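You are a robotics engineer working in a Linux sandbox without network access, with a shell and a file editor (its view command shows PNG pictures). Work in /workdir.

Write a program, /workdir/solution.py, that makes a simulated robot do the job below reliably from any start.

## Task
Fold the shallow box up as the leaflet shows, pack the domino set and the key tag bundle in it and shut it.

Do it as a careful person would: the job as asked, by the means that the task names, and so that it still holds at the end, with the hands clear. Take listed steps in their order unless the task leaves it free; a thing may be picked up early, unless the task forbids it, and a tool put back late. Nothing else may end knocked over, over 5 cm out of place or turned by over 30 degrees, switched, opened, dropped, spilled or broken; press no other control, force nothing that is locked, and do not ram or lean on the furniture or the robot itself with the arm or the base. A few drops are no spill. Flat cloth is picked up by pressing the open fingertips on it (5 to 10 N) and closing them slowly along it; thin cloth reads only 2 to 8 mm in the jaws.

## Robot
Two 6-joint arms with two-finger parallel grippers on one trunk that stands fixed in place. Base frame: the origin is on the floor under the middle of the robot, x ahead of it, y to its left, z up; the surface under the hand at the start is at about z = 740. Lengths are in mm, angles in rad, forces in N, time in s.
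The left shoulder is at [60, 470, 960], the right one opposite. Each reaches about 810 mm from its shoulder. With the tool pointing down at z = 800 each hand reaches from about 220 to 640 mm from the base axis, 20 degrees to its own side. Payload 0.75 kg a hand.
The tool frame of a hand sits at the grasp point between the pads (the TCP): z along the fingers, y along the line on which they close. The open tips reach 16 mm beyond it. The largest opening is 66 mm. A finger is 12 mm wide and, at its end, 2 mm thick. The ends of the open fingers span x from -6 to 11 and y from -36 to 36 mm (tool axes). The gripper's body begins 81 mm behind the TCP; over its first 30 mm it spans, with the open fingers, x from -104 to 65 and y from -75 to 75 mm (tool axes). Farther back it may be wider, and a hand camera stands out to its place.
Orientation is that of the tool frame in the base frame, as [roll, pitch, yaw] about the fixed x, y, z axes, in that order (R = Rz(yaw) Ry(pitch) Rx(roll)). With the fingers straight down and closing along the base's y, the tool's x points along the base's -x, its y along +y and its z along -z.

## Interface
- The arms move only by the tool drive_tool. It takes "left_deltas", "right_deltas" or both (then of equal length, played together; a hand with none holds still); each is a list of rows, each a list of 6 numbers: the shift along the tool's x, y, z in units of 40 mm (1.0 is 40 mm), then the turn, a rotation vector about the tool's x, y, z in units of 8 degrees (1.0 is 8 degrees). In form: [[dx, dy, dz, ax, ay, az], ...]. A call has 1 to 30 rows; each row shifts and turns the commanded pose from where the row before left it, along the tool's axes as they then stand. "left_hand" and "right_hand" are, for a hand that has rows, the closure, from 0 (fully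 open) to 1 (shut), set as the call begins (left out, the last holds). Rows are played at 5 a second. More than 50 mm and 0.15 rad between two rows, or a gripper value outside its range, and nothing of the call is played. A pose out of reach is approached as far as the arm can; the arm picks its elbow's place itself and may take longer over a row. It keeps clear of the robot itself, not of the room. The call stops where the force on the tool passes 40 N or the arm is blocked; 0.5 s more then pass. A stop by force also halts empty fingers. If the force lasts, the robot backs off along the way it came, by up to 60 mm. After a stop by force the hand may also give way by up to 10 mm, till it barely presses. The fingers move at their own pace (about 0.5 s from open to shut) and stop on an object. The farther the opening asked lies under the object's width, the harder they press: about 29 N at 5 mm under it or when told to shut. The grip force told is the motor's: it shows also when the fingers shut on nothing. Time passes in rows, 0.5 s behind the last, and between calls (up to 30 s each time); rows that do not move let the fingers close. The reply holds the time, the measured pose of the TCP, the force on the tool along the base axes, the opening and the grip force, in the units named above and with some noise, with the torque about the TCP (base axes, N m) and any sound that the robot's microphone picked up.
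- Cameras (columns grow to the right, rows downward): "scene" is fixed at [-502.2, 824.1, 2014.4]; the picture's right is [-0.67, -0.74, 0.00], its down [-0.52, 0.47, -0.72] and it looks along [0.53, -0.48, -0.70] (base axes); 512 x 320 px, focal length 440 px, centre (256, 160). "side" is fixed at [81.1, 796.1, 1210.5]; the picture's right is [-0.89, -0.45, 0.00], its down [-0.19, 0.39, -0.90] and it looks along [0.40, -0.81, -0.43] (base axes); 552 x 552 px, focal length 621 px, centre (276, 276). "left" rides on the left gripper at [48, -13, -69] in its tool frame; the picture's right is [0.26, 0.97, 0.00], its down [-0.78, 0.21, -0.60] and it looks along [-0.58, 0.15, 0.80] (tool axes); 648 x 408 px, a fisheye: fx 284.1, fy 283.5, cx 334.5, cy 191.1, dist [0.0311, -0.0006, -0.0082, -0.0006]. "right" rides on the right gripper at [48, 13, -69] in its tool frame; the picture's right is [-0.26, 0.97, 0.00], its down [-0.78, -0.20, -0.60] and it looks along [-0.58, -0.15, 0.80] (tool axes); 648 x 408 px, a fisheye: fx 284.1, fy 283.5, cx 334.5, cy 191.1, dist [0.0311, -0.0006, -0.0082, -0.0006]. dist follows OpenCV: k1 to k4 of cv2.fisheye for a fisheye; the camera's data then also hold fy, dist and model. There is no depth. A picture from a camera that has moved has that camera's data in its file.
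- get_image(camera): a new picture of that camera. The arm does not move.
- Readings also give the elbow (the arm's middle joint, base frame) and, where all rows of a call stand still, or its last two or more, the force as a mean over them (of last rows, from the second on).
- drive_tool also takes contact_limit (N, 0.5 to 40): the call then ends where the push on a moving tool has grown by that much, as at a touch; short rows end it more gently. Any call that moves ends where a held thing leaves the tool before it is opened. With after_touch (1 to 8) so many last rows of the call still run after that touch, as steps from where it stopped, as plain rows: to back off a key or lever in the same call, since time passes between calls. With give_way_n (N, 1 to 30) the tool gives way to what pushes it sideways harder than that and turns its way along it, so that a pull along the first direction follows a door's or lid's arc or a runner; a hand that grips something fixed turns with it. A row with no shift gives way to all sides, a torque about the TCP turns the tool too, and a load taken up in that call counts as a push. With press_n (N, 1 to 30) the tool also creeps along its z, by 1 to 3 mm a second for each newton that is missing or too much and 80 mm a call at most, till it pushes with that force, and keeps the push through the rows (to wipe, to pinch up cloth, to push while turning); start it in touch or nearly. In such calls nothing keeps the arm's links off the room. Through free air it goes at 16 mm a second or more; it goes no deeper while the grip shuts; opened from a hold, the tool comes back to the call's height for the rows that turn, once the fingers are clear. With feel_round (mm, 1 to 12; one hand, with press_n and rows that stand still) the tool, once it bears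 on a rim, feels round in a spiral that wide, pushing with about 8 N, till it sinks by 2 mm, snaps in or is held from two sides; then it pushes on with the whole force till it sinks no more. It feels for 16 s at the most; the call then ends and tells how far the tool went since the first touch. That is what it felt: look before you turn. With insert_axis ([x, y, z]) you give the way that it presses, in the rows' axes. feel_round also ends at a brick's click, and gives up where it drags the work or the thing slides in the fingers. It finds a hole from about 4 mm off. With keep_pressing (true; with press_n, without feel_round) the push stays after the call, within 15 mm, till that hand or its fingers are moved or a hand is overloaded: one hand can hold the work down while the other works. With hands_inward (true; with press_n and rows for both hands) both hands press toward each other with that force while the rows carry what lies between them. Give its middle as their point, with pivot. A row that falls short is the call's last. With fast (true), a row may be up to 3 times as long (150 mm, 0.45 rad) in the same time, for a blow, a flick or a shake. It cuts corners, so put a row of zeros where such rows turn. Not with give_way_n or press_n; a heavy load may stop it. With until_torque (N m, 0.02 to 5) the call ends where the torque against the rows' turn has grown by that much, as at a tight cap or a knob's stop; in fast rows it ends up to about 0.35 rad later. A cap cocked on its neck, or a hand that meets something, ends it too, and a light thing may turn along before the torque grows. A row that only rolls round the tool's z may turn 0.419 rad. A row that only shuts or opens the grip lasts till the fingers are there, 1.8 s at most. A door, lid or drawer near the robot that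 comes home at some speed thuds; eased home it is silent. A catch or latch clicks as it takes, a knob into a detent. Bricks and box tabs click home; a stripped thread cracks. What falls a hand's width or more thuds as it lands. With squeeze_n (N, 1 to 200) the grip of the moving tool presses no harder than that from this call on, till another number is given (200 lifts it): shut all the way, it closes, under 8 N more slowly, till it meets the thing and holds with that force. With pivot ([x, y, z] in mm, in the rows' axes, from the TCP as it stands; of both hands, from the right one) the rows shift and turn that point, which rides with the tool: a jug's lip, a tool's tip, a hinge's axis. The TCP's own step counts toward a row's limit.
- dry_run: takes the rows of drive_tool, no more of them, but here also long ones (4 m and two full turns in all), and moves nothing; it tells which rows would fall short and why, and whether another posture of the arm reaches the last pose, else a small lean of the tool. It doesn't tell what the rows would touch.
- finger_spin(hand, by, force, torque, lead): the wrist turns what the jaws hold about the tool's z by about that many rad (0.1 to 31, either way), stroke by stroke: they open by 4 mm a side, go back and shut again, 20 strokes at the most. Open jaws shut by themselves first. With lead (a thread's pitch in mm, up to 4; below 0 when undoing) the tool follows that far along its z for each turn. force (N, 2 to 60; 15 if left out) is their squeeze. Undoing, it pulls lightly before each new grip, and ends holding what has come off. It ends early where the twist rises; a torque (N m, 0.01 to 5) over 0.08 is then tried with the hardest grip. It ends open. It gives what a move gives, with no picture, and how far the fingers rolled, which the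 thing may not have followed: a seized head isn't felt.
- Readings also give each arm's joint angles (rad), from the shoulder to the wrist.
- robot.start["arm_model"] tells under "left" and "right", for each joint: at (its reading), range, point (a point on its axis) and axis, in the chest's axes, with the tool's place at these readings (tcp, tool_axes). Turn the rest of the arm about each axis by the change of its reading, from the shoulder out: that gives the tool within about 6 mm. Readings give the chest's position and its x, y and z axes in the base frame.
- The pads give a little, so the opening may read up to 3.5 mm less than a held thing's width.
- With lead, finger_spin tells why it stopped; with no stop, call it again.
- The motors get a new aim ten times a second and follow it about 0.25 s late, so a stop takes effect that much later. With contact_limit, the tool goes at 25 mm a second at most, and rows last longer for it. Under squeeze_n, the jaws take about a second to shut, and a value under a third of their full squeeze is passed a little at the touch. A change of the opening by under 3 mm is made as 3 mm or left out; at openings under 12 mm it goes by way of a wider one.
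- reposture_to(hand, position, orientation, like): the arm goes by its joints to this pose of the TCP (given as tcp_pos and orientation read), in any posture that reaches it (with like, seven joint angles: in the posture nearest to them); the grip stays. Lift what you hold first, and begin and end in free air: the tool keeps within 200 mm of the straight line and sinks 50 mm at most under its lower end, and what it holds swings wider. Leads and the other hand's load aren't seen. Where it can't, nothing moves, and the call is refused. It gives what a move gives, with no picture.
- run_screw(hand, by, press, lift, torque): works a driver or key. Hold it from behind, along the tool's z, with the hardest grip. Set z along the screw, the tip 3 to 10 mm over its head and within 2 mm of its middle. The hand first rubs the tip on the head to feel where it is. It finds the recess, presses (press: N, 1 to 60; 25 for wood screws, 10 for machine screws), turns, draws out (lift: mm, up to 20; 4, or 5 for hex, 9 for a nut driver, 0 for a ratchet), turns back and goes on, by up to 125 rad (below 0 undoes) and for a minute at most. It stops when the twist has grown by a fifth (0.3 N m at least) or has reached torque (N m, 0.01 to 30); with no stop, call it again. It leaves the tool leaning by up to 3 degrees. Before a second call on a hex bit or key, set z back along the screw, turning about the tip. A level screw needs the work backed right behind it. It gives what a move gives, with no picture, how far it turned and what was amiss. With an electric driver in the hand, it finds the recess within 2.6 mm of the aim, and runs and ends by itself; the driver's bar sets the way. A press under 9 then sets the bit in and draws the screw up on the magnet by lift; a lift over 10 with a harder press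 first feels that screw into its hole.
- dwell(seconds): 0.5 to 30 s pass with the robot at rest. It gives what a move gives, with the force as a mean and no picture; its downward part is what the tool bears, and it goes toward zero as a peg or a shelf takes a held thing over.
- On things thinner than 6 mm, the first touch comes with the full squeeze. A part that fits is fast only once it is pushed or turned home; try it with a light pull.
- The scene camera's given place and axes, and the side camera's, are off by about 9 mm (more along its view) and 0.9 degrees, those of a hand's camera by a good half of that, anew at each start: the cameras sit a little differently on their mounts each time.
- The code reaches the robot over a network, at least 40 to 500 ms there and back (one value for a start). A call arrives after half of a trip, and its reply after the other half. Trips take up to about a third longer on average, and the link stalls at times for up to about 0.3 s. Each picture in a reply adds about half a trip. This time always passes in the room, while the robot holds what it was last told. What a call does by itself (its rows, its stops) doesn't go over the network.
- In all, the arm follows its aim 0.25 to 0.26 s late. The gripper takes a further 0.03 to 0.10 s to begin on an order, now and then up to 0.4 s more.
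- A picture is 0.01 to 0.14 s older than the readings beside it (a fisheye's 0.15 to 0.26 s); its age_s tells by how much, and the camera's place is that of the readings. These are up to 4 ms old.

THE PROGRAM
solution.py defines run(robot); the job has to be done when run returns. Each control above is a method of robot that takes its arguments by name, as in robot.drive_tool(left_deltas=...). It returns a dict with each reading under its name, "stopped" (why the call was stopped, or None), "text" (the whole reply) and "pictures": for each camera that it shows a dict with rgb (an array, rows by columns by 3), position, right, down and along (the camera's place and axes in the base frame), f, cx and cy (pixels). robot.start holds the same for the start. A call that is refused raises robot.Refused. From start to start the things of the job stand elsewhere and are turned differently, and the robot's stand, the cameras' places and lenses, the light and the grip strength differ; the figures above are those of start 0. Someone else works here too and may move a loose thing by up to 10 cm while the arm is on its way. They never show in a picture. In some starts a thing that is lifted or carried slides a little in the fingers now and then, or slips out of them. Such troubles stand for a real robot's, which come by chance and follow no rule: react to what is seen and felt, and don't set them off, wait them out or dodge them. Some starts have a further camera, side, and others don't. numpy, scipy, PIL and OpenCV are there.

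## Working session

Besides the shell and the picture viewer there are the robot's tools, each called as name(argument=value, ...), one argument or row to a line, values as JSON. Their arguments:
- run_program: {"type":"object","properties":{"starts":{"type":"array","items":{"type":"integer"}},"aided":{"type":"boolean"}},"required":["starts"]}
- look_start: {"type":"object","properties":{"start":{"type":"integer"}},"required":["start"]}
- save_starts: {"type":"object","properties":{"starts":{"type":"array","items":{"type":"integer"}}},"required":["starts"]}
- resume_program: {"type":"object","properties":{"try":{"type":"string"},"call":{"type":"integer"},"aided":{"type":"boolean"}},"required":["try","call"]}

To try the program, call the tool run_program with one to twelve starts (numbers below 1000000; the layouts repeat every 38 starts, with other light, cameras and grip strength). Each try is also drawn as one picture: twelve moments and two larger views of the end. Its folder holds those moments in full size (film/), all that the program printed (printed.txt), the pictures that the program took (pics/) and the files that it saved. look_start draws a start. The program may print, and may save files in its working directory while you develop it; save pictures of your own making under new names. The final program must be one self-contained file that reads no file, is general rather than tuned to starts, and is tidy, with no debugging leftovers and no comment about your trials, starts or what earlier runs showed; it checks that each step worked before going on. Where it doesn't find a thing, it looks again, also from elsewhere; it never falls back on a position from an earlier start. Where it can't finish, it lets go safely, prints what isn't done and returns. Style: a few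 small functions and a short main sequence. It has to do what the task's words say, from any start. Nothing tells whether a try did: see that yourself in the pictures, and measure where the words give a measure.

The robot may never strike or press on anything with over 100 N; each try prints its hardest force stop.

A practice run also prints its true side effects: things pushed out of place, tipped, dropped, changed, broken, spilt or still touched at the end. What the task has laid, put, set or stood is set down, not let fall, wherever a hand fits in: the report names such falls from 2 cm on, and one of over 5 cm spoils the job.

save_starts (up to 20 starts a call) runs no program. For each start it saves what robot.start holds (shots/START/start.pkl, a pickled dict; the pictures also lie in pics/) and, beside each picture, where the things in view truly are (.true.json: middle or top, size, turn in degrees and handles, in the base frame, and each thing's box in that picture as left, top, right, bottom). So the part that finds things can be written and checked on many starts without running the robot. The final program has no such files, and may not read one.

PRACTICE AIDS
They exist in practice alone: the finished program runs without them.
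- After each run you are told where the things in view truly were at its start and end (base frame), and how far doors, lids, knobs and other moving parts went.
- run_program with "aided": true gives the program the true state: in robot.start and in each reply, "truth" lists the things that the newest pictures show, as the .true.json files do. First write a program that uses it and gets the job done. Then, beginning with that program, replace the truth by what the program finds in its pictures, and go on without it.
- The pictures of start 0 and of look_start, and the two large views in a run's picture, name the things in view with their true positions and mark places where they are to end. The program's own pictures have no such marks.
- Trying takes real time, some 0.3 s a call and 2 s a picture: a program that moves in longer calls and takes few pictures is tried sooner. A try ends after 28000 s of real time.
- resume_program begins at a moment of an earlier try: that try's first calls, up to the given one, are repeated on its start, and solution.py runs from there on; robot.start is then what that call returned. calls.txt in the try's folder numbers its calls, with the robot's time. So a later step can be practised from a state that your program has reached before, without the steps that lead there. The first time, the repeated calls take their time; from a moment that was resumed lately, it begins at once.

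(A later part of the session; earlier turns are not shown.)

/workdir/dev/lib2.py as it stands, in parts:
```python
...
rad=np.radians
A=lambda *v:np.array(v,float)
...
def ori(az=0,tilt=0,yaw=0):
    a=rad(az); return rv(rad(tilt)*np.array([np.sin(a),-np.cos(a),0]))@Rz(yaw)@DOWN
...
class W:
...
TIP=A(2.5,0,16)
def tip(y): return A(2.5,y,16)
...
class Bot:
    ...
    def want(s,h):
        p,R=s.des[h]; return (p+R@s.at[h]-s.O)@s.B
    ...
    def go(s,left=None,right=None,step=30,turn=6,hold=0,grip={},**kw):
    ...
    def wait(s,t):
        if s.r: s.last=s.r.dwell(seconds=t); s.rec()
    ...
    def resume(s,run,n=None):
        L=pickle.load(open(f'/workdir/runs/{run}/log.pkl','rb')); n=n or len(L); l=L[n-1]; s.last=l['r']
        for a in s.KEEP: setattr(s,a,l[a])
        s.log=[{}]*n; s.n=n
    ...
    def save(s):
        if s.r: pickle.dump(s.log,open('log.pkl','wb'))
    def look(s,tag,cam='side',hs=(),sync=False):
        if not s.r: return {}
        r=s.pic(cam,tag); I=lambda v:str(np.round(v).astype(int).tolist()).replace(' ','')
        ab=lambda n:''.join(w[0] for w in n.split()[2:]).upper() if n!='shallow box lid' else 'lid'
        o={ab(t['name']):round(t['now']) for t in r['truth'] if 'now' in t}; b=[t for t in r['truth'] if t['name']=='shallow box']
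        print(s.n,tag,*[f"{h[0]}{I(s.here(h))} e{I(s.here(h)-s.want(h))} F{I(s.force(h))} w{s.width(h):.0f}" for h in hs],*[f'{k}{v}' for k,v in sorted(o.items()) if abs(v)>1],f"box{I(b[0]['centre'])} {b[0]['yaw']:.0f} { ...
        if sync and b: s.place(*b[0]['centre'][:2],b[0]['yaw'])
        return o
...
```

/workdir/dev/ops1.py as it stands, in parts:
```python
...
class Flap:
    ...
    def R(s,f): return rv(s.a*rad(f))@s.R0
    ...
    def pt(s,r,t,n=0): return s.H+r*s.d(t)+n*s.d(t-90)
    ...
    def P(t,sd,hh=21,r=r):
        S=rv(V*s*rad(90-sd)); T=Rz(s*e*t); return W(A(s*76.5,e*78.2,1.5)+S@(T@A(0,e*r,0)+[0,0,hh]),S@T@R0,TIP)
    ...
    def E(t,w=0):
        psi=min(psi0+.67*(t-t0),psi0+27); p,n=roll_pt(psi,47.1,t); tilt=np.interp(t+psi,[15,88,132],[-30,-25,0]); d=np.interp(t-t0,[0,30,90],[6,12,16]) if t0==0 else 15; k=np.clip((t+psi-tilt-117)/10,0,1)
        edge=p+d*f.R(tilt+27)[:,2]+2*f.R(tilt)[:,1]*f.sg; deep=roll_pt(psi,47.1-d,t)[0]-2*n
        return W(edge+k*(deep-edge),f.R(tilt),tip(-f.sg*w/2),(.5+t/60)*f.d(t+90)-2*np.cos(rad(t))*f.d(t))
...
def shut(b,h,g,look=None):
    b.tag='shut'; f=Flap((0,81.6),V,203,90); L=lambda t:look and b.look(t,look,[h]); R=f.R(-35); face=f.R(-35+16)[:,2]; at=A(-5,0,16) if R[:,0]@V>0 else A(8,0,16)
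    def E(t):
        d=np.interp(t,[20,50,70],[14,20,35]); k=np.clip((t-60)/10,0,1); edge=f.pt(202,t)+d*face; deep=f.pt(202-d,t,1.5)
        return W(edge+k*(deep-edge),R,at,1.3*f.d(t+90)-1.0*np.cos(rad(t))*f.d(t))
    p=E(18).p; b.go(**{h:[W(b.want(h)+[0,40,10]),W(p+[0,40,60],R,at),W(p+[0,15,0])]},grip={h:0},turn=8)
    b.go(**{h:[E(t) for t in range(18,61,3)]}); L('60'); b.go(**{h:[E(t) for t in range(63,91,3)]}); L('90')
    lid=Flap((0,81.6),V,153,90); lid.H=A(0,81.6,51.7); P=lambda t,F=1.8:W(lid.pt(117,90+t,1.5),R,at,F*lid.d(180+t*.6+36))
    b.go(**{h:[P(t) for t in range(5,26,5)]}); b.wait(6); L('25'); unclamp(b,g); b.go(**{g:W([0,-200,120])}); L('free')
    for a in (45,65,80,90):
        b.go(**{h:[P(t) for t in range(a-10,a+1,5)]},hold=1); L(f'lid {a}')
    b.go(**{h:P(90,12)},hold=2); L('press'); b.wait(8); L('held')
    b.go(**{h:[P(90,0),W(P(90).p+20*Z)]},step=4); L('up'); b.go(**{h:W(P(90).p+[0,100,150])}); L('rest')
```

```bash
cd /workdir
ls runs | tail -5; ls runs/053_start0 runs/053_start0/pics | head -60; cat runs/053_start0/printed.txt; cat tools/sheet.py; cat dev/cam.py; ls start0 start0/pics
```

```text
049_start0
050_start0
051_start0
052_start0
053_start0
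runs/053_start0:
calls.txt
film
film.png
log.pkl
pics
printed.txt
solution.py

runs/053_start0/pics:
217_side.json
217_side.png
223_side.json
223_side.png
228_side.json
228_side.png
237_side.json
237_side.png
241_side.json
241_side.png
247_side.json
247_side.png
251_side.json
251_side.png
254_side.json
254_side.png
257_side.json
257_side.png
259_side.json
259_side.png
263_side.json
263_side.png
267_side.json
267_side.png
269_side.json
269_side.png
271_side.json
271_side.png
273_side.json
273_side.png
275_side.json
275_side.png
277_side.json
277_side.png
279_side.json
279_side.png
281_side.json
281_side.png
283_side.json
283_side.png
174 moved FW89 IW91 LBE103 LFE90 LLW103 LS90 RBE103 RLW103 RS89 WT88 box[398,-37,742] 0 0
179 down r[-1,-24,16] e[-1,0,2] F[1,0,0] w44 FW89 IW91 LBE103 LFE90 LLW103 LS90 RBE103 RLW103 RS89 WT88 box[398,-37,742] 0 0
187 down l[-1,31,18] e[-1,-3,4] F[0,0,0] w40 FW89 IW91 LBE103 LFE90 LLW103 LS90 RBE103 RLW103 RS89 WT88 box[398,-37,741] 0 0
191 packed FW89 IW91 LBE103 LF103 LFE90 LLW103 RBE103 RLW103 RS89 WT88 box[398,-37,741] 0 0
197 pinch l[-1,282,19] e[-1,1,0] F[1,0,7] w2 FW90 IW92 LBE103 LF104 LFE90 LLW103 LS90 RBE103 RLW103 RS89 WT88 box[398,-35,741] 0 0
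200 lifted l[-1,221,144] e[-1,-1,1] F[-2,3,1] w2 BW30 FW90 IW92 LBE103 LF104 LFE90 LLW103 LS90 RLW103 RS89 WT88 lid13 box[398,-35,743] 0 1
203 rest l[-1,217,145] e[-1,-3,1] F[-2,3,0] w30 FW90 IW92 LBE103 LF103 LFE90 LLW103 LS90 RBE103 RLW103 RS89 WT88 lid-3 box[398,-36,741] 0 0
206 60 l[-5,168,152] e[-5,-5,1] F[-2,1,0] w0 FW90 IW92 LBE103 LF103 LFE90 LLW103 LS90 RBE103 RLW103 RS89 WT88 box[398,-36,741] 0 0
208 90 l[-5,80,170] e[-5,-3,1] F[-3,2,0] w0 BW10 FW90 IW92 LBE103 LFE90 LLW103 LS90 RBE103 RLW103 RS89 WT88 box[398,-36,741] 0 0
211 25 l[-4,30,158] e[-4,-4,0] F[-2,2,1] w0 BW10 FW90 IW92 LBE103 LFE90 LLW103 LS90 RBE103 RLW103 RS89 WT88 box[398,-36,741] 0 0
215 free l[-4,29,158] e[-4,-4,0] F[-1,1,0] w0 BW10 FW89 IW92 LBE103 LFE90 LLW103 LS90 RBE103 RLW103 RS89 WT88 box[398,-36,741] 0 0
217 lid 45 l[-3,-2,135] e[-3,-2,-1] F[-2,3,1] w0 BW10 FW89 IW92 LBE103 LFE90 LLW103 LS90 RBE103 RLW103 RS89 WT88 box[398,-36,741] 0 0
219 lid 65 l[1,-25,102] e[1,-1,0] F[-2,3,1] w0 BW10 FW89 IW92 LBE103 LFE90 LLW103 LS90 RBE103 RLW103 RS89 WT88 box[398,-36,741] 0 0
221 lid 80 l[0,-34,74] e[0,-1,0] F[-2,2,2] w0 BW10 FW89 IW92 LBE103 LFE90 LLW103 LS90 RBE103 RLW103 RS89 WT88 box[398,-36,741] 0 0
223 lid 90 l[0,-35,53] e[0,0,0] F[-2,3,2] w0 BW10 FW89 IW92 LBE103 LFE90 LLW103 LS90 RBE103 RLW103 RS89 WT88 box[398,-36,741] 0 0
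225 press l[-4,-26,34] e[-4,9,-19] F[-1,1,7] w0 BW10 FW89 IW92 LBE103 LFE90 LLW103 LS90 RBE103 RLW103 RS89 WT88 box[398,-36,741] 0 0
227 held l[-4,-27,35] e[-4,9,-19] F[0,0,6] w0 BW10 FW89 IW92 LBE103 LFE90 LLW103 LS90 RBE103 RLW103 RS89 WT88 box[398,-36,741] 0 0
229 up l[0,-36,71] e[0,-1,-3] F[1,0,-1] w0 BW10 FW89 IW92 LBE103 LFE90 LLW103 LS90 RBE103 RLW103 RS89 WT88 box[398,-36,741] 0 0
231 rest l[0,63,201] e[0,-1,-2] F[2,-2,0] w0 BW10 FW89 IW92 LBE103 LFE90 LLW103 LS90 RBE103 RLW103 RS89 WT88 box[398,-36,741] 0 0
import sys,pickle,glob,numpy as np
from PIL import Image, ImageDraw
def sheet(run,sel=None,nc=3,w=520,out='v/a.png',crop=None,cams=None):
    d=sorted(glob.glob(f'runs/{run}*'))[-1]; L=pickle.load(open(d+'/log.pkl','rb'))
    P=[l for l in L if 'pic' in l and (sel is None or l['n'] in sel) and (cams is None or l['cam'] in cams)]
    h=w*408//648; im=Image.new('RGB',(w*nc,h*-(-len(P)//nc)))
    for i,l in enumerate(P):
        a=Image.fromarray(l['pic']['rgb'])
        if l['cam'] in('left','right'): a=a.rotate(180)
        elif l['cam']=='side': a=a.crop(crop or (90,170,490,422))
        a=a.resize((w,h),Image.LANCZOS); ImageDraw.Draw(a).text((3,3),f"{l['n']} {l['tag']}",fill='yellow',font_size=14); im.paste(a,(w*(i%nc),h*(i//nc)))
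    im.save(out)
if __name__=='__main__': sheet(sys.argv[1],**eval('dict('+' '.join(sys.argv[2:])+')'))
import numpy as np, cv2
from scipy.spatial.transform import Rotation as Rot
def campose(p): return np.array(p['position'],float),np.array([p['right'],p['down'],p['along']]).T
def proj(p,X):
    "X in camera axes"
    X=np.asarray(X,float)
    if 'dist' in p:
        r=np.hypot(X[...,0],X[...,1])+1e-9; t=np.arctan2(r,X[...,2]); k=p['dist']; t2=t*t
        s=t*(1+t2*(k[0]+t2*(k[1]+t2*(k[2]+t2*k[3]))))/r
    else: s=1/X[...,2]
    return np.stack([p['f']*X[...,0]*s+p['cx'],p.get('fy',p['f'])*X[...,1]*s+p['cy']],-1)
def rect(p,pose,c,yaw,z=743,lim=(-150,150,-210,350),k=3):
    u,v=np.meshgrid(np.arange(lim[0],lim[1],1/k),np.arange(lim[2],lim[3],1/k),indexing='ij')
    a=np.radians(yaw); X=np.stack([c[0]+u*np.cos(a)-v*np.sin(a),c[1]+u*np.sin(a)+v*np.cos(a),u*0+z],-1)
    q=proj(p,(X-pose[0])@pose[1]).astype('f4')
    return cv2.remap(p['rgb'],q[...,0],q[...,1],cv2.INTER_CUBIC)
start0:
pics

start0/pics:
000_left.json
000_left.png
000_right.json
000_right.png
000_scene.json
000_scene.png
000_side.json
000_side.png
```

View /workdir/start0/pics/000_side.png

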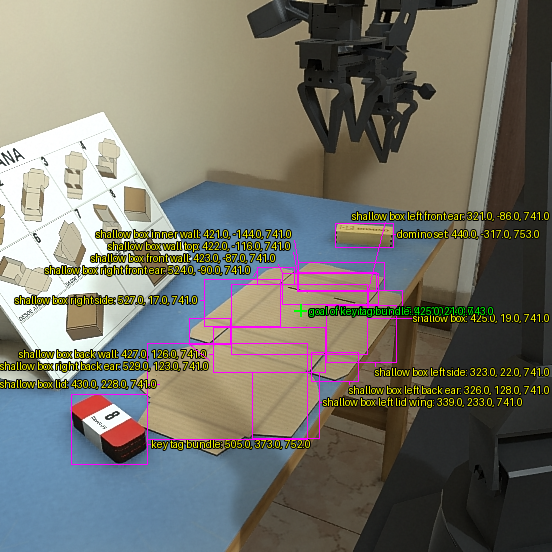

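```bash
cd /workdir; python - <<'E'
s=open('dev/ops1.py').read()
s=s.replace("p=E(18).p; b.go(**{h:[W(b.want(h)+[0,40,10]),W(p+[0,40,60],R,at),W(p+[0,15,0])]},grip={h:0},turn=8)","p=E(7).p; b.go(**{h:[W(b.want(h)+[0,40,10]),W(p+[0,40,60],R,at),W(p+[0,15,0])]},grip={h:0},turn=8)")
s=s.replace("b.go(**{h:[E(t) for t in range(18,61,3)]}); L('60')","b.go(**{h:[E(t) for t in range(7,32,3)]}); L('31'); b.go(**{h:[E(t) for t in range(33,61,3)]}); L('60')")
s=s.replace("R=f.R(-35); face=f.R(-35+16)[:,2]","R=f.R(-42); face=f.R(-42+16)[:,2]").replace("d=np.interp(t,[20,50,70],[14,20,35])","d=np.interp(t,[7,50,70],[20,22,35])")
open('dev/ops1.py','w').write(s)
E
cat > dev/e32.py <<'E'
def run(robot):
    b=Bot(robot); b.resume('053_start0',203)
    try:
        shut(b,'left','right','side')
    finally: b.save()
if __name__=='__main__': run(None)
E
cat dev/kin.py dev/lib2.py dev/ops1.py dev/e32.py > solution.py; python solution.py; tail -5 runs/053_start0/calls.txt
```

```text
227 519.4 s get_image
228 521.6 s drive_tool
229 521.7 s get_image
230 523.7 s drive_tool
231 523.8 s get_image
```

resume_program(
  try="053_start0",
  call=203,
  aided=true,
)

```text
start 0: the program ran to its end; ended at 526 s after 30 calls; force stops 0; side effects: none; picture: runs/054_start0/film.png
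truly, at the start (base frame, mm): shallow box middle [425.0, 19.0, 741.0], turned -1.0 degrees; domino set middle [440.0, -317.0, 753.0], turned -164.0 degrees; shallow box inside top [425.0, 21.0, 743.0], turned -1.0 degrees; key tag bundle middle [505.0, 373.0, 752.0], turned 163.0 degrees; shallow box left front ear middle [321.0, -86.0, 741.0], turned to -0.0 degrees (shut 90.0, open 0.0); shallow box front wall middle [423.0, -87.0, 741.0], turned to -0.0 degrees (shut 90.0, open 0.0); shallow box wall top middle [422.0, -116.0, 741.0], turned to -0.0 degrees (shut 90.0, open 0.0); shallow box inner wall middle [421.0, -144.0, 741.0], turned to 0.0 degrees (shut 90.0, open 0.0); shallow box left side middle [323.0, 22.0, 741.0], turned to -0.0 degrees (shut 90.0, open 0.0); shallow box right front ear middle [524.0, -90.0, 741.0], turned to -0.0 degrees (shut 90.0, open 0.0); shallow box left back ear middle [326.0, 128.0, 741.0], turned to 0.0 degrees (shut 90.0, open 0.0); shallow box right side middle [527.0, 17.0, 741.0], turned to -0.0 degrees (shut 90.0, open 0.0); shallow box back wall middle [427.0, 126.0, 741.0], turned to -0.0 degrees (shut 90.0, open 0.0); shallow box left lid wing middle [339.0, 233.0, 741.0], turned to 0.0 degrees (shut 90.0, open 0.0); shallow box lid middle [430.0, 228.0, 741.0], turned to 0.0 degrees (shut 90.0, open 0.0); shallow box right back ear middle [529.0, 123.0, 741.0], turned to 0.0 degrees (shut 90.0, open 0.0)
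truly, at the end (base frame, mm): shallow box middle [402.0, -100.0, 741.0], turned -3.0 degrees; domino set middle [402.0, -120.0, 756.0], turned 178.0 degrees; shallow box inside top [402.0, -99.0, 743.0], turned -3.0 degrees; key tag bundle middle [401.0, -66.0, 755.0], turned 176.0 degrees; shallow box lid flap middle [405.0, -50.0, 941.0], turned to 30.4 degrees (shut 90.0, open 0.0); shallow box wall top middle [399.0, -179.0, 792.0], turned to 87.3 degrees (shut 90.0, open 0.0); shallow box lid middle [406.0, -11.0, 854.0], turned to 55.3 degrees (shut 90.0, open 0.0); shallow box front wall middle [399.0, -182.0, 767.0], turned to 89.4 degrees (shut 90.0, open 0.0); shallow box inner wall middle [399.0, -175.0, 767.0], turned to 91.8 degrees (shut 90.0, open 0.0); shallow box right front ear middle [446.0, -181.0, 767.0], turned to 89.6 degrees (shut 90.0, open 0.0); shallow box left front ear middle [352.0, -177.0, 767.0], turned to 89.6 degrees (shut 90.0, open 0.0); shallow box left lid wing middle [338.0, -27.0, 852.0], turned to 102.8 degrees (shut 90.0, open 0.0); shallow box right lid wing middle [473.0, -33.0, 852.0], turned to 102.9 degrees (shut 90.0, open 0.0); shallow box right side middle [479.0, -104.0, 767.0], turned to 89.2 degrees (shut 90.0, open 0.0); shallow box left side middle [326.0, -97.0, 767.0], turned to 89.9 degrees (shut 90.0, open 0.0); shallow box back wall middle [407.0, -3.0, 761.0], turned to 52.3 degrees (shut 90.0, open 0.0)
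truly, parts that move: shallow box left front ear turns from 90 (shut) to 0 (open) degrees: -0 at the start, -0 to 89.8 on the way, 89.6 at the end; shallow box front wall turns from 90 (shut) to 0 (open) degrees: -0 at the start, -0 to 90.3 on the way, 89.4 at the end; shallow box wall top turns from 90 (shut) to 0 (open) degrees: -0 at the start, -0 to 89.1 on the way, 87.3 at the end; shallow box inner wall turns from 90 (shut) to 0 (open) degrees: 0 at the start, 0 to 92.3 on the way, 91.8 at the end; shallow box left side turns from 90 (shut) to 0 (open) degrees: -0 at the start, -0 to 89.9 on the way, 89.9 at the end; shallow box right front ear turns from 90 (shut) to 0 (open) degrees: -0 at the start, -0 to 89.8 on the way, 89.6 at the end; shallow box left back ear turns from 90 (shut) to 0 (open) degrees: 0 at the start, 0 to 103 on the way, 98.4 at the end; shallow box right side turns from 90 (shut) to 0 (open) degrees: -0 at the start, -0 to 89.2 on the way, 89.2 at the end
206 31 l[8,255,89] e[8,9,2] F[-1,9,2] w0 FW90 IW92 LF103 LFE90 LLW103 LS90 RBE103 RFE90 RLW103 RS89 WT88 lid12 box[400,-37,741] -1 0
208 60 l[-2,168,152] e[-2,-2,1] F[-2,2,0] w0 FW90 IW92 LF103 LFE90 LLW103 LS90 RBE103 RFE90 RLW103 RS89 WT88 lid29 box[400,-38,742] -1 0
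210 90 l[-2,81,169] e[-2,-2,1] F[-2,3,1] w0 BW71 FW90 IW92 LF103 LFE90 LLW103 LS90 RFE90 RLW103 RS89 WT88 lid29 box[400,-38,742] -1 0
213 25 l[-3,32,158] e[-3,-1,0] F[0,2,1] w0 BW90 FW90 IW92 LF103 LFE90 LLW103 LS90 RFE90 RLW103 RS89 WT88 lid25 box[400,-38,741] -1 0
217 free l[-2,32,159] e[-2,-2,0] F[-1,2,0] w0 BW77 FW89 IW92 LBE103 LF80 LFE90 LLW103 RBE103 RFE90 RLW103 WT87 lid15 box[402,-99,741] -3 0
219 lid 45 l[1,1,133] e[1,1,-2] F[-3,3,0] w0 BW88 FW89 IW92 LBE103 LF80 LFE90 LLW103 RBE103 RFE90 RLW103 WT87 lid18 box[402,-99,741] -3 0
221 lid 65 l[1,-25,106] e[1,-1,3] F[-1,3,2] w0 BW91 FW89 IW92 LBE103 LF80 LLW103 LS90 RBE103 RLW103 RS89 WT87 lid40 box[402,-99,741] -3 0
223 lid 80 l[0,-34,78] e[0,-1,4] F[-2,2,4] w0 BW91 FW89 IW92 LBE103 LF80 LLW103 LS90 RBE103 RLW103 RS89 WT87 lid67 box[402,-99,741] -3 0
225 lid 90 l[0,-38,63] e[0,-3,9] F[-3,5,9] w0 BW91 FW89 IW92 LBE103 LF46 LLW103 LS90 RBE103 RLW103 RS89 WT87 lid84 box[402,-100,741] -3 0
227 press l[1,-37,60] e[1,-1,7] F[1,-3,19] w0 BW89 FW89 IW92 LBE101 LF4 LLW103 LS90 RBE100 RLW103 RS89 WT87 lid90 box[402,-100,741] -3 0
229 held l[0,-37,60] e[0,-1,7] F[0,-1,20] w0 BW88 FW90 IW92 LBE99 LF4 LLW103 LS90 RBE98 RLW103 RS89 WT87 lid90 box[402,-100,741] -3 0
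231 up l[1,-36,72] e[1,0,-1] F[2,-1,-2] w0 BW88 FW89 IW92 LBE98 LF30 LLW103 LS90 RBE98 RLW103 RS89 WT87 lid77 box[402,-100,741] -3 0
233 rest l[2,67,201] e[2,2,-2] F[2,-2,0] w0 BW52 FW89 IW92 LF30 LFE90 LLW103 LS90 RFE90 RLW103 RS89 WT87 lid55 box[402,-100,741] -3 0
```

```bash
cd /workdir; python tools/sheet.py 054 'sel=[210,213,217,221,225,233],w=480,nc=3,crop=(130,130,490,400)'
```

```text
(no output)
```

View /workdir/v/a.png

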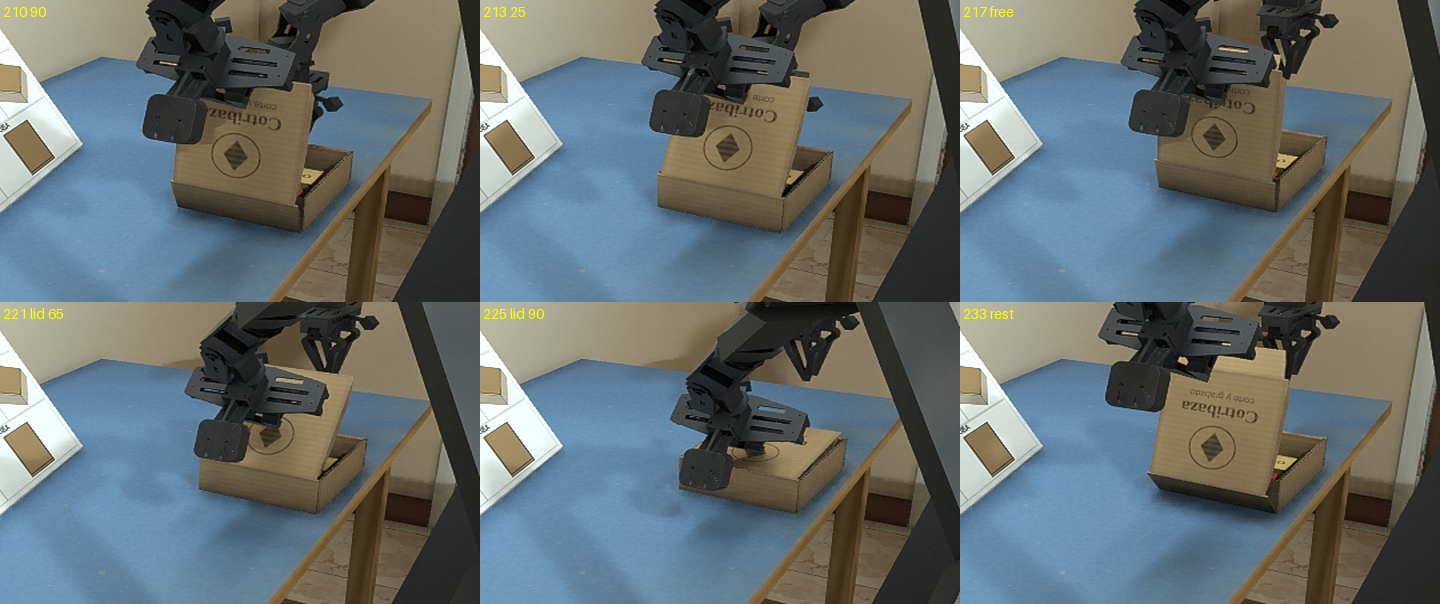

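```bash
cd /workdir; cat > dev/e33.py <<'E'
def run(robot):
    b=Bot(robot); b.resume('054_start0',208); h,g='left','right'
    try:
        f=Flap((0,81.6),V,203,90); L=lambda t:b.look(t,'side',[h]); R=f.R(-42); face=f.R(-42+16)[:,2]; at=A(-5,0,16) if R[:,0]@V>0 else A(8,0,16)
        def E(t):
            d=np.interp(t,[7,50,70],[20,22,35]); k=np.clip((t-60)/10,0,1); edge=f.pt(202,t)+d*face; deep=f.pt(202-d,t,1.5)
            return W(edge+k*(deep-edge),R,at,1.3*f.d(t+90)-1.0*np.cos(rad(t))*f.d(t))
        b.go(right=W([0,-78,28]),grip={g:30},hold=2); b.go(right=[W([0,-78,70]),W([0,-115,70],ori(90,40,0)),W([0,-100,20]),W([0,-86,20])],grip={g:30})
        b.go(right=W([0,-86,20]),grip={g:0})
        b.go(**{h:[E(t) for t in range(63,91,3)]}); L('90')
        lid=Flap((0,81.6),V,153,90); lid.H=A(0,81.6,51.7); P=lambda t,F=1.8:W(lid.pt(117,90+t,1.5),R,at,F*lid.d(180+t*.6+36))
        b.go(**{h:[P(t) for t in range(5,26,5)]}); b.wait(6); L('25')
        for a in (45,65,80,90):
            b.go(**{h:[P(t) for t in range(a-10,a+1,5)]},hold=1); L(f'lid {a}')
        b.go(**{h:P(90,12)},hold=2); L('press'); b.wait(8); L('held')
        b.go(**{h:[P(90,0),W(P(90).p+20*Z)]},step=4); L('up'); b.go(**{h:W(P(90).p+[0,100,150])}); L('rest')
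    finally: b.save()
if __name__=='__main__': run(None)
E
cat dev/kin.py dev/lib2.py dev/ops1.py dev/e33.py > solution.py; python solution.py
```

```text
(no output)
```

resume_program(
  try="054_start0",
  call=208,
  aided=true,
)

```text
start 0: the program ran to its end; ended at 527 s after 24 calls; force stops 0; side effects: flat box front is still touched; picture: runs/055_start0/film.png
truly, at the start (base frame, mm): shallow box middle [425.0, 19.0, 741.0], turned -1.0 degrees; domino set middle [440.0, -317.0, 753.0], turned -164.0 degrees; shallow box inside top [425.0, 21.0, 743.0], turned -1.0 degrees; key tag bundle middle [505.0, 373.0, 752.0], turned 163.0 degrees; shallow box left front ear middle [321.0, -86.0, 741.0], turned to -0.0 degrees (shut 90.0, open 0.0); shallow box front wall middle [423.0, -87.0, 741.0], turned to -0.0 degrees (shut 90.0, open 0.0); shallow box wall top middle [422.0, -116.0, 741.0], turned to -0.0 degrees (shut 90.0, open 0.0); shallow box inner wall middle [421.0, -144.0, 741.0], turned to 0.0 degrees (shut 90.0, open 0.0); shallow box left side middle [323.0, 22.0, 741.0], turned to -0.0 degrees (shut 90.0, open 0.0); shallow box right front ear middle [524.0, -90.0, 741.0], turned to -0.0 degrees (shut 90.0, open 0.0); shallow box left back ear middle [326.0, 128.0, 741.0], turned to 0.0 degrees (shut 90.0, open 0.0); shallow box right side middle [527.0, 17.0, 741.0], turned to -0.0 degrees (shut 90.0, open 0.0); shallow box back wall middle [427.0, 126.0, 741.0], turned to -0.0 degrees (shut 90.0, open 0.0); shallow box left lid wing middle [339.0, 233.0, 741.0], turned to 0.0 degrees (shut 90.0, open 0.0); shallow box lid middle [430.0, 228.0, 741.0], turned to 0.0 degrees (shut 90.0, open 0.0); shallow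 box right back ear middle [529.0, 123.0, 741.0], turned to 0.0 degrees (shut 90.0, open 0.0)
truly, at the end (base frame, mm): shallow box middle [404.0, -27.0, 741.0], turned 6.0 degrees; domino set middle [406.0, -51.0, 756.0], turned -174.0 degrees; shallow box inside top [403.0, -26.0, 743.0], turned 6.0 degrees; key tag bundle middle [398.0, 4.0, 755.0], turned -175.0 degrees; shallow box wall top middle [411.0, -105.0, 792.0], turned to 87.3 degrees (shut 90.0, open 0.0); shallow box front wall middle [412.0, -108.0, 767.0], turned to 90.4 degrees (shut 90.0, open 0.0); shallow box inner wall middle [411.0, -101.0, 767.0], turned to 91.9 degrees (shut 90.0, open 0.0); shallow box lid flap middle [399.0, 14.0, 914.0], turned to 102.9 degrees (shut 90.0, open 0.0); shallow box lid middle [395.0, 58.0, 853.0], turned to 57.4 degrees (shut 90.0, open 0.0); shallow box right lid wing middle [464.0, 46.0, 850.0], turned to 102.9 degrees (shut 90.0, open 0.0); shallow box left lid wing middle [329.0, 32.0, 850.0], turned to 102.8 degrees (shut 90.0, open 0.0); shallow box left side middle [328.0, -35.0, 767.0], turned to 90.3 degrees (shut 90.0, open 0.0); shallow box right side middle [480.0, -20.0, 767.0], turned to 90.3 degrees (shut 90.0, open 0.0); shallow box left back ear middle [348.0, 44.0, 766.0], turned to 93.6 degrees (shut 90.0, open 0.0); shallow box right back ear middle [444.0, 54.0, 766.0], turned to 93.6 degrees (shut 90.0, open 0.0); shallow box back wall middle [394.0, 69.0, 762.0], turned to 52.8 degrees (shut 90.0, open 0.0)
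truly, parts that move: shallow box left front ear turns from 90 (shut) to 0 (open) degrees: -0 at the start, -0 to 90.3 on the way, 89.9 at the end; shallow box front wall turns from 90 (shut) to 0 (open) degrees: -0 at the start, -0 to 90.5 on the way, 90.4 at the end; shallow box wall top turns from 90 (shut) to 0 (open) degrees: -0 at the start, -0 to 88.4 on the way, 87.3 at the end; shallow box inner wall turns from 90 (shut) to 0 (open) degrees: 0 at the start, 0 to 92.2 on the way, 91.9 at the end; shallow box left side turns from 90 (shut) to 0 (open) degrees: -0 at the start, -0 to 90.3 on the way, 90.3 at the end; shallow box right front ear turns from 90 (shut) to 0 (open) degrees: -0 at the start, -0 to -0 on the way, -0 at the end; shallow box left back ear turns from 90 (shut) to 0 (open) degrees: 0 at the start, 0 to 102.8 on the way, 93.6 at the end; shallow box right side turns from 90 (shut) to 0 (open) degrees: -0 at the start, -0 to 90.3 on the way, 90.3 at the end
213 90 l[-3,81,169] e[-3,-2,1] F[-2,3,0] w0 BW76 FW90 IW92 LF103 LFE90 LLW103 LS90 RBE103 RLW103 RS89 WT87 lid26 box[403,-28,741] 6 0
216 25 l[-1,33,157] e[-1,-1,-2] F[-1,2,0] w0 BW91 FW90 IW92 LBE103 LF103 LFE90 LLW103 LS90 RLW103 RS89 WT87 lid28 box[403,-28,742] 6 0
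218 lid 45 l[1,1,134] e[1,1,-2] F[-2,3,0] w0 BW91 FW90 IW92 LBE103 LF103 LFE90 LLW103 LS90 RLW103 RS89 WT87 lid47 box[403,-28,742] 6 0
220 lid 65 l[2,-23,102] e[2,1,-1] F[-2,3,2] w0 BW91 FW90 IW92 LBE103 LF103 LFE90 LLW103 LS90 RLW103 RS89 WT87 lid67 box[404,-28,741] 6 0
222 lid 80 l[2,-31,74] e[2,2,1] F[-2,4,1] w0 BW91 FW90 IW92 LBE103 LF103 LFE90 LLW103 LS90 RLW103 RS89 WT87 lid82 box[404,-28,741] 6 0
224 lid 90 l[2,-34,55] e[2,1,2] F[-2,4,4] w0 BW91 FW90 IW92 LBE103 LF103 LFE90 LLW103 LS90 RLW103 RS90 WT87 lid91 box[404,-28,741] 6 0
226 press l[3,-34,52] e[3,2,-1] F[3,-4,14] w0 BW91 FW90 IW92 LBE103 LF104 LFE90 LLW103 LS90 RLW103 RS90 WT87 lid92 box[404,-28,741] 6 0
228 held l[2,-33,52] e[2,2,-1] F[2,-3,14] w0 BW90 FW90 IW92 LBE102 LF106 LFE90 LLW103 LS90 RLW103 RS90 WT87 lid93 box[404,-27,741] 6 0
230 up l[1,-35,71] e[1,0,-2] F[1,-1,-1] w0 BW88 FW90 IW92 LBE101 LF103 LFE90 LLW103 LS90 RLW103 RS90 WT87 lid86 box[404,-27,741] 6 0
232 rest l[3,67,202] e[3,3,-1] F[2,-1,0] w0 FW90 IW92 LBE94 LF103 LFE90 LLW103 LS90 RBE94 RLW103 RS90 WT87 lid57 box[404,-27,741] 6 0
```

```bash
cd /workdir
cat > dev/e34.py <<'E'
def run(robot):
    b=Bot(robot); b.resume('053_start0',197); h,g='left','right'
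    try:
        f=Flap((0,81.6),V,203,0); L=lambda t,*hs:b.look(t,'side',hs or [h]); P=lambda t,phi=64,r=18,lead=0:W(f.pt(203,t)+r*f.d(t+phi+lead),f.R(t+phi-90+lead),TIP)
        b.go(left=[P(0,p) for p in (95,85,75,64)],hold=3); L('unset')
        b.go(left=[P(t,lead=t/8) for t in range(4,49,4)]); b.wait(6); L('lifted')
        b.go(left=[P(t,lead=t/8) for t in (40,33,27)]); b.go(left=[P(27,lead=3),P(27,lead=3),P(27,r=70,lead=3)],grip={h:30}); L('rest')
        f=Flap((0,81.6),V,203,90); R=f.R(-42); face=f.R(-42+16)[:,2]; at=A(-5,0,16) if R[:,0]@V>0 else A(8,0,16)
        def E(t):
            d=np.interp(t,[7,50,70],[20,22,35]); k=np.clip((t-60)/10,0,1); edge=f.pt(202,t)+d*face; deep=f.pt(202-d,t,1.5)
            return W(edge+k*(deep-edge),R,at,1.0*f.d(t+90)-1.0*np.cos(rad(t))*f.d(t))
        p=E(12).p; b.go(left=[W(b.want(h)+[0,40,10]),W(p+[0,50,60],R,at),W(p+[0,35,0])],grip={h:0},turn=8)
        b.go(left=[E(t) for t in range(12,32,3)]); L('31'); b.go(left=[E(t) for t in range(33,61,3)]); L('60')
        b.go(right=W([0,-78,28]),grip={g:30},hold=2); b.go(right=[W([0,-78,70]),W([0,-125,70],ori(90,30,0))])
        b.go(right=[W([0,-110,20]),W([0,-87,20])],grip={g:0})
        b.go(left=[E(t) for t in range(63,91,3)]); L('90')
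        lid=Flap((0,81.6),V,152.8,0); lid.H=A(0,81.6,51.7); P=lambda t,r=117,F=1.2:W(lid.pt(r,90+t,1.5),R,at,F*117/r*lid.d(180+t*.6+20))
        b.go(left=[P(t) for t in range(5,26,5)]+[P(t,117-(t-25)*1.3) for t in range(30,71,5)]); L('70')
        w=50; upper,lower=(tip(s*lid.sg*w/2) for s in (1,-1))
        def cup(eps,phi,F=0,out=0):
            C=lid.pt(152.8,180-eps); p2=C+24*lid.d(180-eps+phi)+(1.5+out)*lid.d(90-eps+phi)
            dep=(lid.pt(0,180-eps,1.5)-p2)@lid.d(90-eps); tilt=np.degrees(np.arcsin(dep/w))-eps
            return W(p2,lid.R(tilt),lower,F*V-.6*Z)
        x=cup(20,64,out=6)
        b.go(right=[W([0,-125,30]),W([0,-130,110]),W(x.p+[0,0,35],x.R,lower),x],grip={g:w}); L('cup','left','right')
        b.go(left=[W(P(70,58).p+[0,10,20]),W([0,105,70]),W([0,100,32]),W([0,86,32])]); L('back','left','right')
        B=lambda F:W([0,84,32],F=-F*V)
        b.go(left=[B(1),B(2.5),B(3.8)],right=[cup(20,75,1),cup(19,92,2.3),cup(18,108,3.6)],step=3,hold=1); L('push','left','right')
        b.go(right=[cup(14,108,3.6),cup(11,106,3.6)],step=3,hold=1); L('in','left','right')
        p=lid.pt(115,171,1.5)
        b.go(left=B(1.5),right=W(p,lid.R(-5),upper,-1.5*Z),step=4,turn=4); L('free','left','right')
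        b.go(right=[W(lid.pt(115,180,1.5),lid.R(-10),F=-2*Z),W(lid.pt(115,180,1.5),F=-9*Z)],step=4,hold=2); L('press','right'); b.wait(8); L('held','right')
        b.go(left=[W([0,95,35]),W([0,200,150])],right=[W(lid.pt(115,180,8)),W([0,-150,150])]); L('rest'); b.wait(20); L('end')
    finally: b.save()
if __name__=='__main__': run(None)
E
cat dev/kin.py dev/lib2.py dev/ops1.py dev/e34.py > solution.py; python solution.py
```

```text
(no output)
```

resume_program(
  try="053_start0",
  call=197,
  aided=true,
)

```text
start 0: the program ran to its end; ended at 551 s after 38 calls; force stops 0; side effects: none; picture: runs/056_start0/film.png
truly, at the start (base frame, mm): shallow box middle [425.0, 19.0, 741.0], turned -1.0 degrees; domino set middle [440.0, -317.0, 753.0], turned -164.0 degrees; shallow box inside top [425.0, 21.0, 743.0], turned -1.0 degrees; key tag bundle middle [505.0, 373.0, 752.0], turned 163.0 degrees; shallow box left front ear middle [321.0, -86.0, 741.0], turned to -0.0 degrees (shut 90.0, open 0.0); shallow box front wall middle [423.0, -87.0, 741.0], turned to -0.0 degrees (shut 90.0, open 0.0); shallow box wall top middle [422.0, -116.0, 741.0], turned to -0.0 degrees (shut 90.0, open 0.0); shallow box inner wall middle [421.0, -144.0, 741.0], turned to 0.0 degrees (shut 90.0, open 0.0); shallow box left side middle [323.0, 22.0, 741.0], turned to -0.0 degrees (shut 90.0, open 0.0); shallow box right front ear middle [524.0, -90.0, 741.0], turned to -0.0 degrees (shut 90.0, open 0.0); shallow box left back ear middle [326.0, 128.0, 741.0], turned to 0.0 degrees (shut 90.0, open 0.0); shallow box right side middle [527.0, 17.0, 741.0], turned to -0.0 degrees (shut 90.0, open 0.0); shallow box back wall middle [427.0,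 126.0, 741.0], turned to -0.0 degrees (shut 90.0, open 0.0); shallow box left lid wing middle [339.0, 233.0, 741.0], turned to 0.0 degrees (shut 90.0, open 0.0); shallow box lid middle [430.0, 228.0, 741.0], turned to 0.0 degrees (shut 90.0, open 0.0); shallow box right back ear middle [529.0, 123.0, 741.0], turned to 0.0 degrees (shut 90.0, open 0.0)
truly, at the end (base frame, mm): shallow box middle [406.0, -109.0, 741.0], turned 1.0 degrees; domino set middle [407.0, -133.0, 756.0], turned -178.0 degrees; shallow box inside top [406.0, -107.0, 743.0], turned 1.0 degrees; key tag bundle middle [402.0, -77.0, 755.0], turned 180.0 degrees; shallow box wall top middle [408.0, -187.0, 792.0], turned to 87.2 degrees (shut 90.0, open 0.0); shallow box front wall middle [408.0, -191.0, 767.0], turned to 89.4 degrees (shut 90.0, open 0.0); shallow box inner wall middle [407.0, -183.0, 767.0], turned to 92.0 degrees (shut 90.0, open 0.0); shallow box left front ear middle [360.0, -188.0, 767.0], turned to 89.6 degrees (shut 90.0, open 0.0); shallow box right front ear middle [455.0, -186.0, 767.0], turned to 89.6 degrees (shut 90.0, open 0.0); shallow box lid middle [403.0, 18.0, 853.0], turned to 38.2 degrees (shut 90.0, open 0.0); shallow box lid flap middle [403.0, 6.0, 926.0], turned to 103.3 degrees (shut 90.0, open 0.0); shallow box left side middle [329.0, -111.0, 767.0], turned to 89.9 degrees (shut 90.0, open 0.0); shallow box left lid wing middle [335.0, -2.0, 858.0], turned to 102.9 degrees (shut 90.0, open 0.0); shallow box right side middle [482.0, -107.0, 767.0], turned to 89.2 degrees (shut 90.0, open 0.0); shallow box right lid wing middle [471.0, 1.0, 858.0], turned to 102.8 degrees (shut 90.0, open 0.0); shallow box left back ear middle [355.0, -33.0, 767.0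], turned to 92.3 degrees (shut 90.0, open 0.0)
truly, parts that move: shallow box left front ear turns from 90 (shut) to 0 (open) degrees: -0 at the start, -0 to 89.6 on the way, 89.6 at the end; shallow box front wall turns from 90 (shut) to 0 (open) degrees: -0 at the start, -0 to 90 on the way, 89.4 at the end; shallow box wall top turns from 90 (shut) to 0 (open) degrees: -0 at the start, -0 to 89.1 on the way, 87.2 at the end; shallow box inner wall turns from 90 (shut) to 0 (open) degrees: 0 at the start, 0 to 92.3 on the way, 92 at the end; shallow box left side turns from 90 (shut) to 0 (open) degrees: -0 at the start, -0 to 89.9 on the way, 89.9 at the end; shallow box right front ear turns from 90 (shut) to 0 (open) degrees: -0 at the start, -0 to 89.6 on the way, 89.6 at the end; shallow box left back ear turns from 90 (shut) to 0 (open) degrees: 0 at the start, 0 to 103.2 on the way, 92.3 at the end; shallow box right side turns from 90 (shut) to 0 (open) degrees: -0 at the start, -0 to 89.2 on the way, 89.2 at the end
199 unset l[1,296,19] e[1,3,1] F[0,2,4] w2 FW90 IW92 LF64 LFE90 LLW103 LS90 RBE103 RFE90 RLW103 RS89 WT88 box[398,-35,741] 0 0
202 lifted l[0,208,169] e[0,-1,1] F[-2,2,0] w2 FW90 IW92 LF67 LFE90 LLW103 LS90 RBE103 RFE90 RLW103 RS89 WT88 lid12 box[398,-36,742] 0 0
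205 rest l[0,257,165] e[0,0,1] F[0,-2,-2] w30 FW90 IW92 LBE103 LF84 LFE90 LLW103 LS90 RBE103 RFE90 RLW103 RS89 WT88 box[398,-36,741] 0 0
208 31 l[-1,244,84] e[-1,-3,1] F[1,0,-2] w0 FW90 IW92 LF84 LFE90 LLW103 LS90 RBE103 RFE90 RLW103 RS89 WT88 lid5 box[399,-36,742] -1 0
210 60 l[-1,168,150] e[-1,-2,-1] F[-2,1,1] w0 FW90 IW92 LF84 LFE90 LLW103 LS90 RBE103 RFE90 RLW103 RS89 WT88 lid11 box[399,-36,742] -1 0
215 90 l[-2,81,170] e[-2,-2,1] F[-1,3,0] w0 BW83 FW89 IW92 LF84 LFE90 LLW103 LS90 RFE90 RLW103 RS89 WT87 lid9 box[399,-41,741] 0 0
217 70 l[-4,22,75] e[-4,-5,2] F[0,-1,2] w0 BW91 FW89 IW92 LBE103 LF84 LFE90 LLW103 RBE103 RFE90 RLW103 WT87 lid72 box[399,-40,741] 0 0
219 cup l[1,27,74] e[1,0,1] F[2,1,6] w0 r[-2,-84,94] e[-2,1,1] F[1,0,1] w50 BW91 FW89 IW92 LBE103 LF82 LFE90 LLW103 LS90 RBE103 RLW103 WT87 lid74 box[404,-29,741] -1 0
221 back l[2,88,33] e[2,2,1] F[-3,2,1] w0 r[-3,-84,93] e[-3,0,0] F[1,-1,2] w50 BW91 FW89 IW92 LBE103 LF84 LFE90 LLW103 RBE103 RFE90 RLW103 WT87 lid69 box[403,-33,741] -1 0
223 push l[-3,77,35] e[-3,-7,3] F[-1,4,0] w0 r[-7,-56,78] e[-7,9,3] F[-2,-3,1] w50 BW90 FW89 IW92 LBE103 LF133 LFE90 LLW103 LS90 RBE103 RLW103 WT87 lid66 box[402,-44,741] -1 0
225 in l[-4,76,35] e[-4,-8,3] F[0,4,0] w0 r[-6,-57,62] e[-6,10,5] F[3,1,2] w50 BW90 FW89 IW92 LBE103 LF135 LFE90 LLW103 RBE103 RFE90 RLW103 WT87 lid73 box[402,-46,741] -1 0
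227 free l[0,79,35] e[0,-5,3] F[-1,-1,1] w0 r[-6,-9,94] e[-6,23,23] F[-3,3,16] w56 BW91 FW89 IW92 LBE103 LF127 LFE90 LLW103 LS90 RBE103 RLW103 WT87 lid61 box[402,-46,741] -1 0
229 press r[-6,-8,88] e[-6,25,35] F[-5,-3,30] w60 BW85 FW89 IW92 LBE89 LF134 LFE90 LLW103 LS90 RBE89 RLW103 WT87 lid72 box[403,-46,741] 0 0
231 held r[-5,-10,87] e[-5,24,34] F[-2,0,31] w60 BW85 FW89 IW92 LBE89 LF134 LFE90 LLW103 LS90 RBE89 RLW103 WT87 lid73 box[404,-46,741] 0 0
233 rest l[0,200,149] e[0,0,-1] F[2,-1,-1] w0 FW89 IW92 LBE92 LF103 LFE90 LLW103 LS90 RFE90 RLW103 RS89 WT87 lid38 box[406,-109,741] 1 0
235 end l[-2,202,150] e[-2,2,0] F[1,-1,-1] w0 FW89 IW92 LBE92 LF103 LFE90 LLW103 LS90 RFE90 RLW103 RS89 WT87 lid38 box[406,-109,741] 1 0
```

```bash
cd /workdir; python tools/sheet.py 056 'sel=[205,219,223,225,227,229],w=480,nc=3,crop=(150,150,470,390)'
```

```text
(no output)
```

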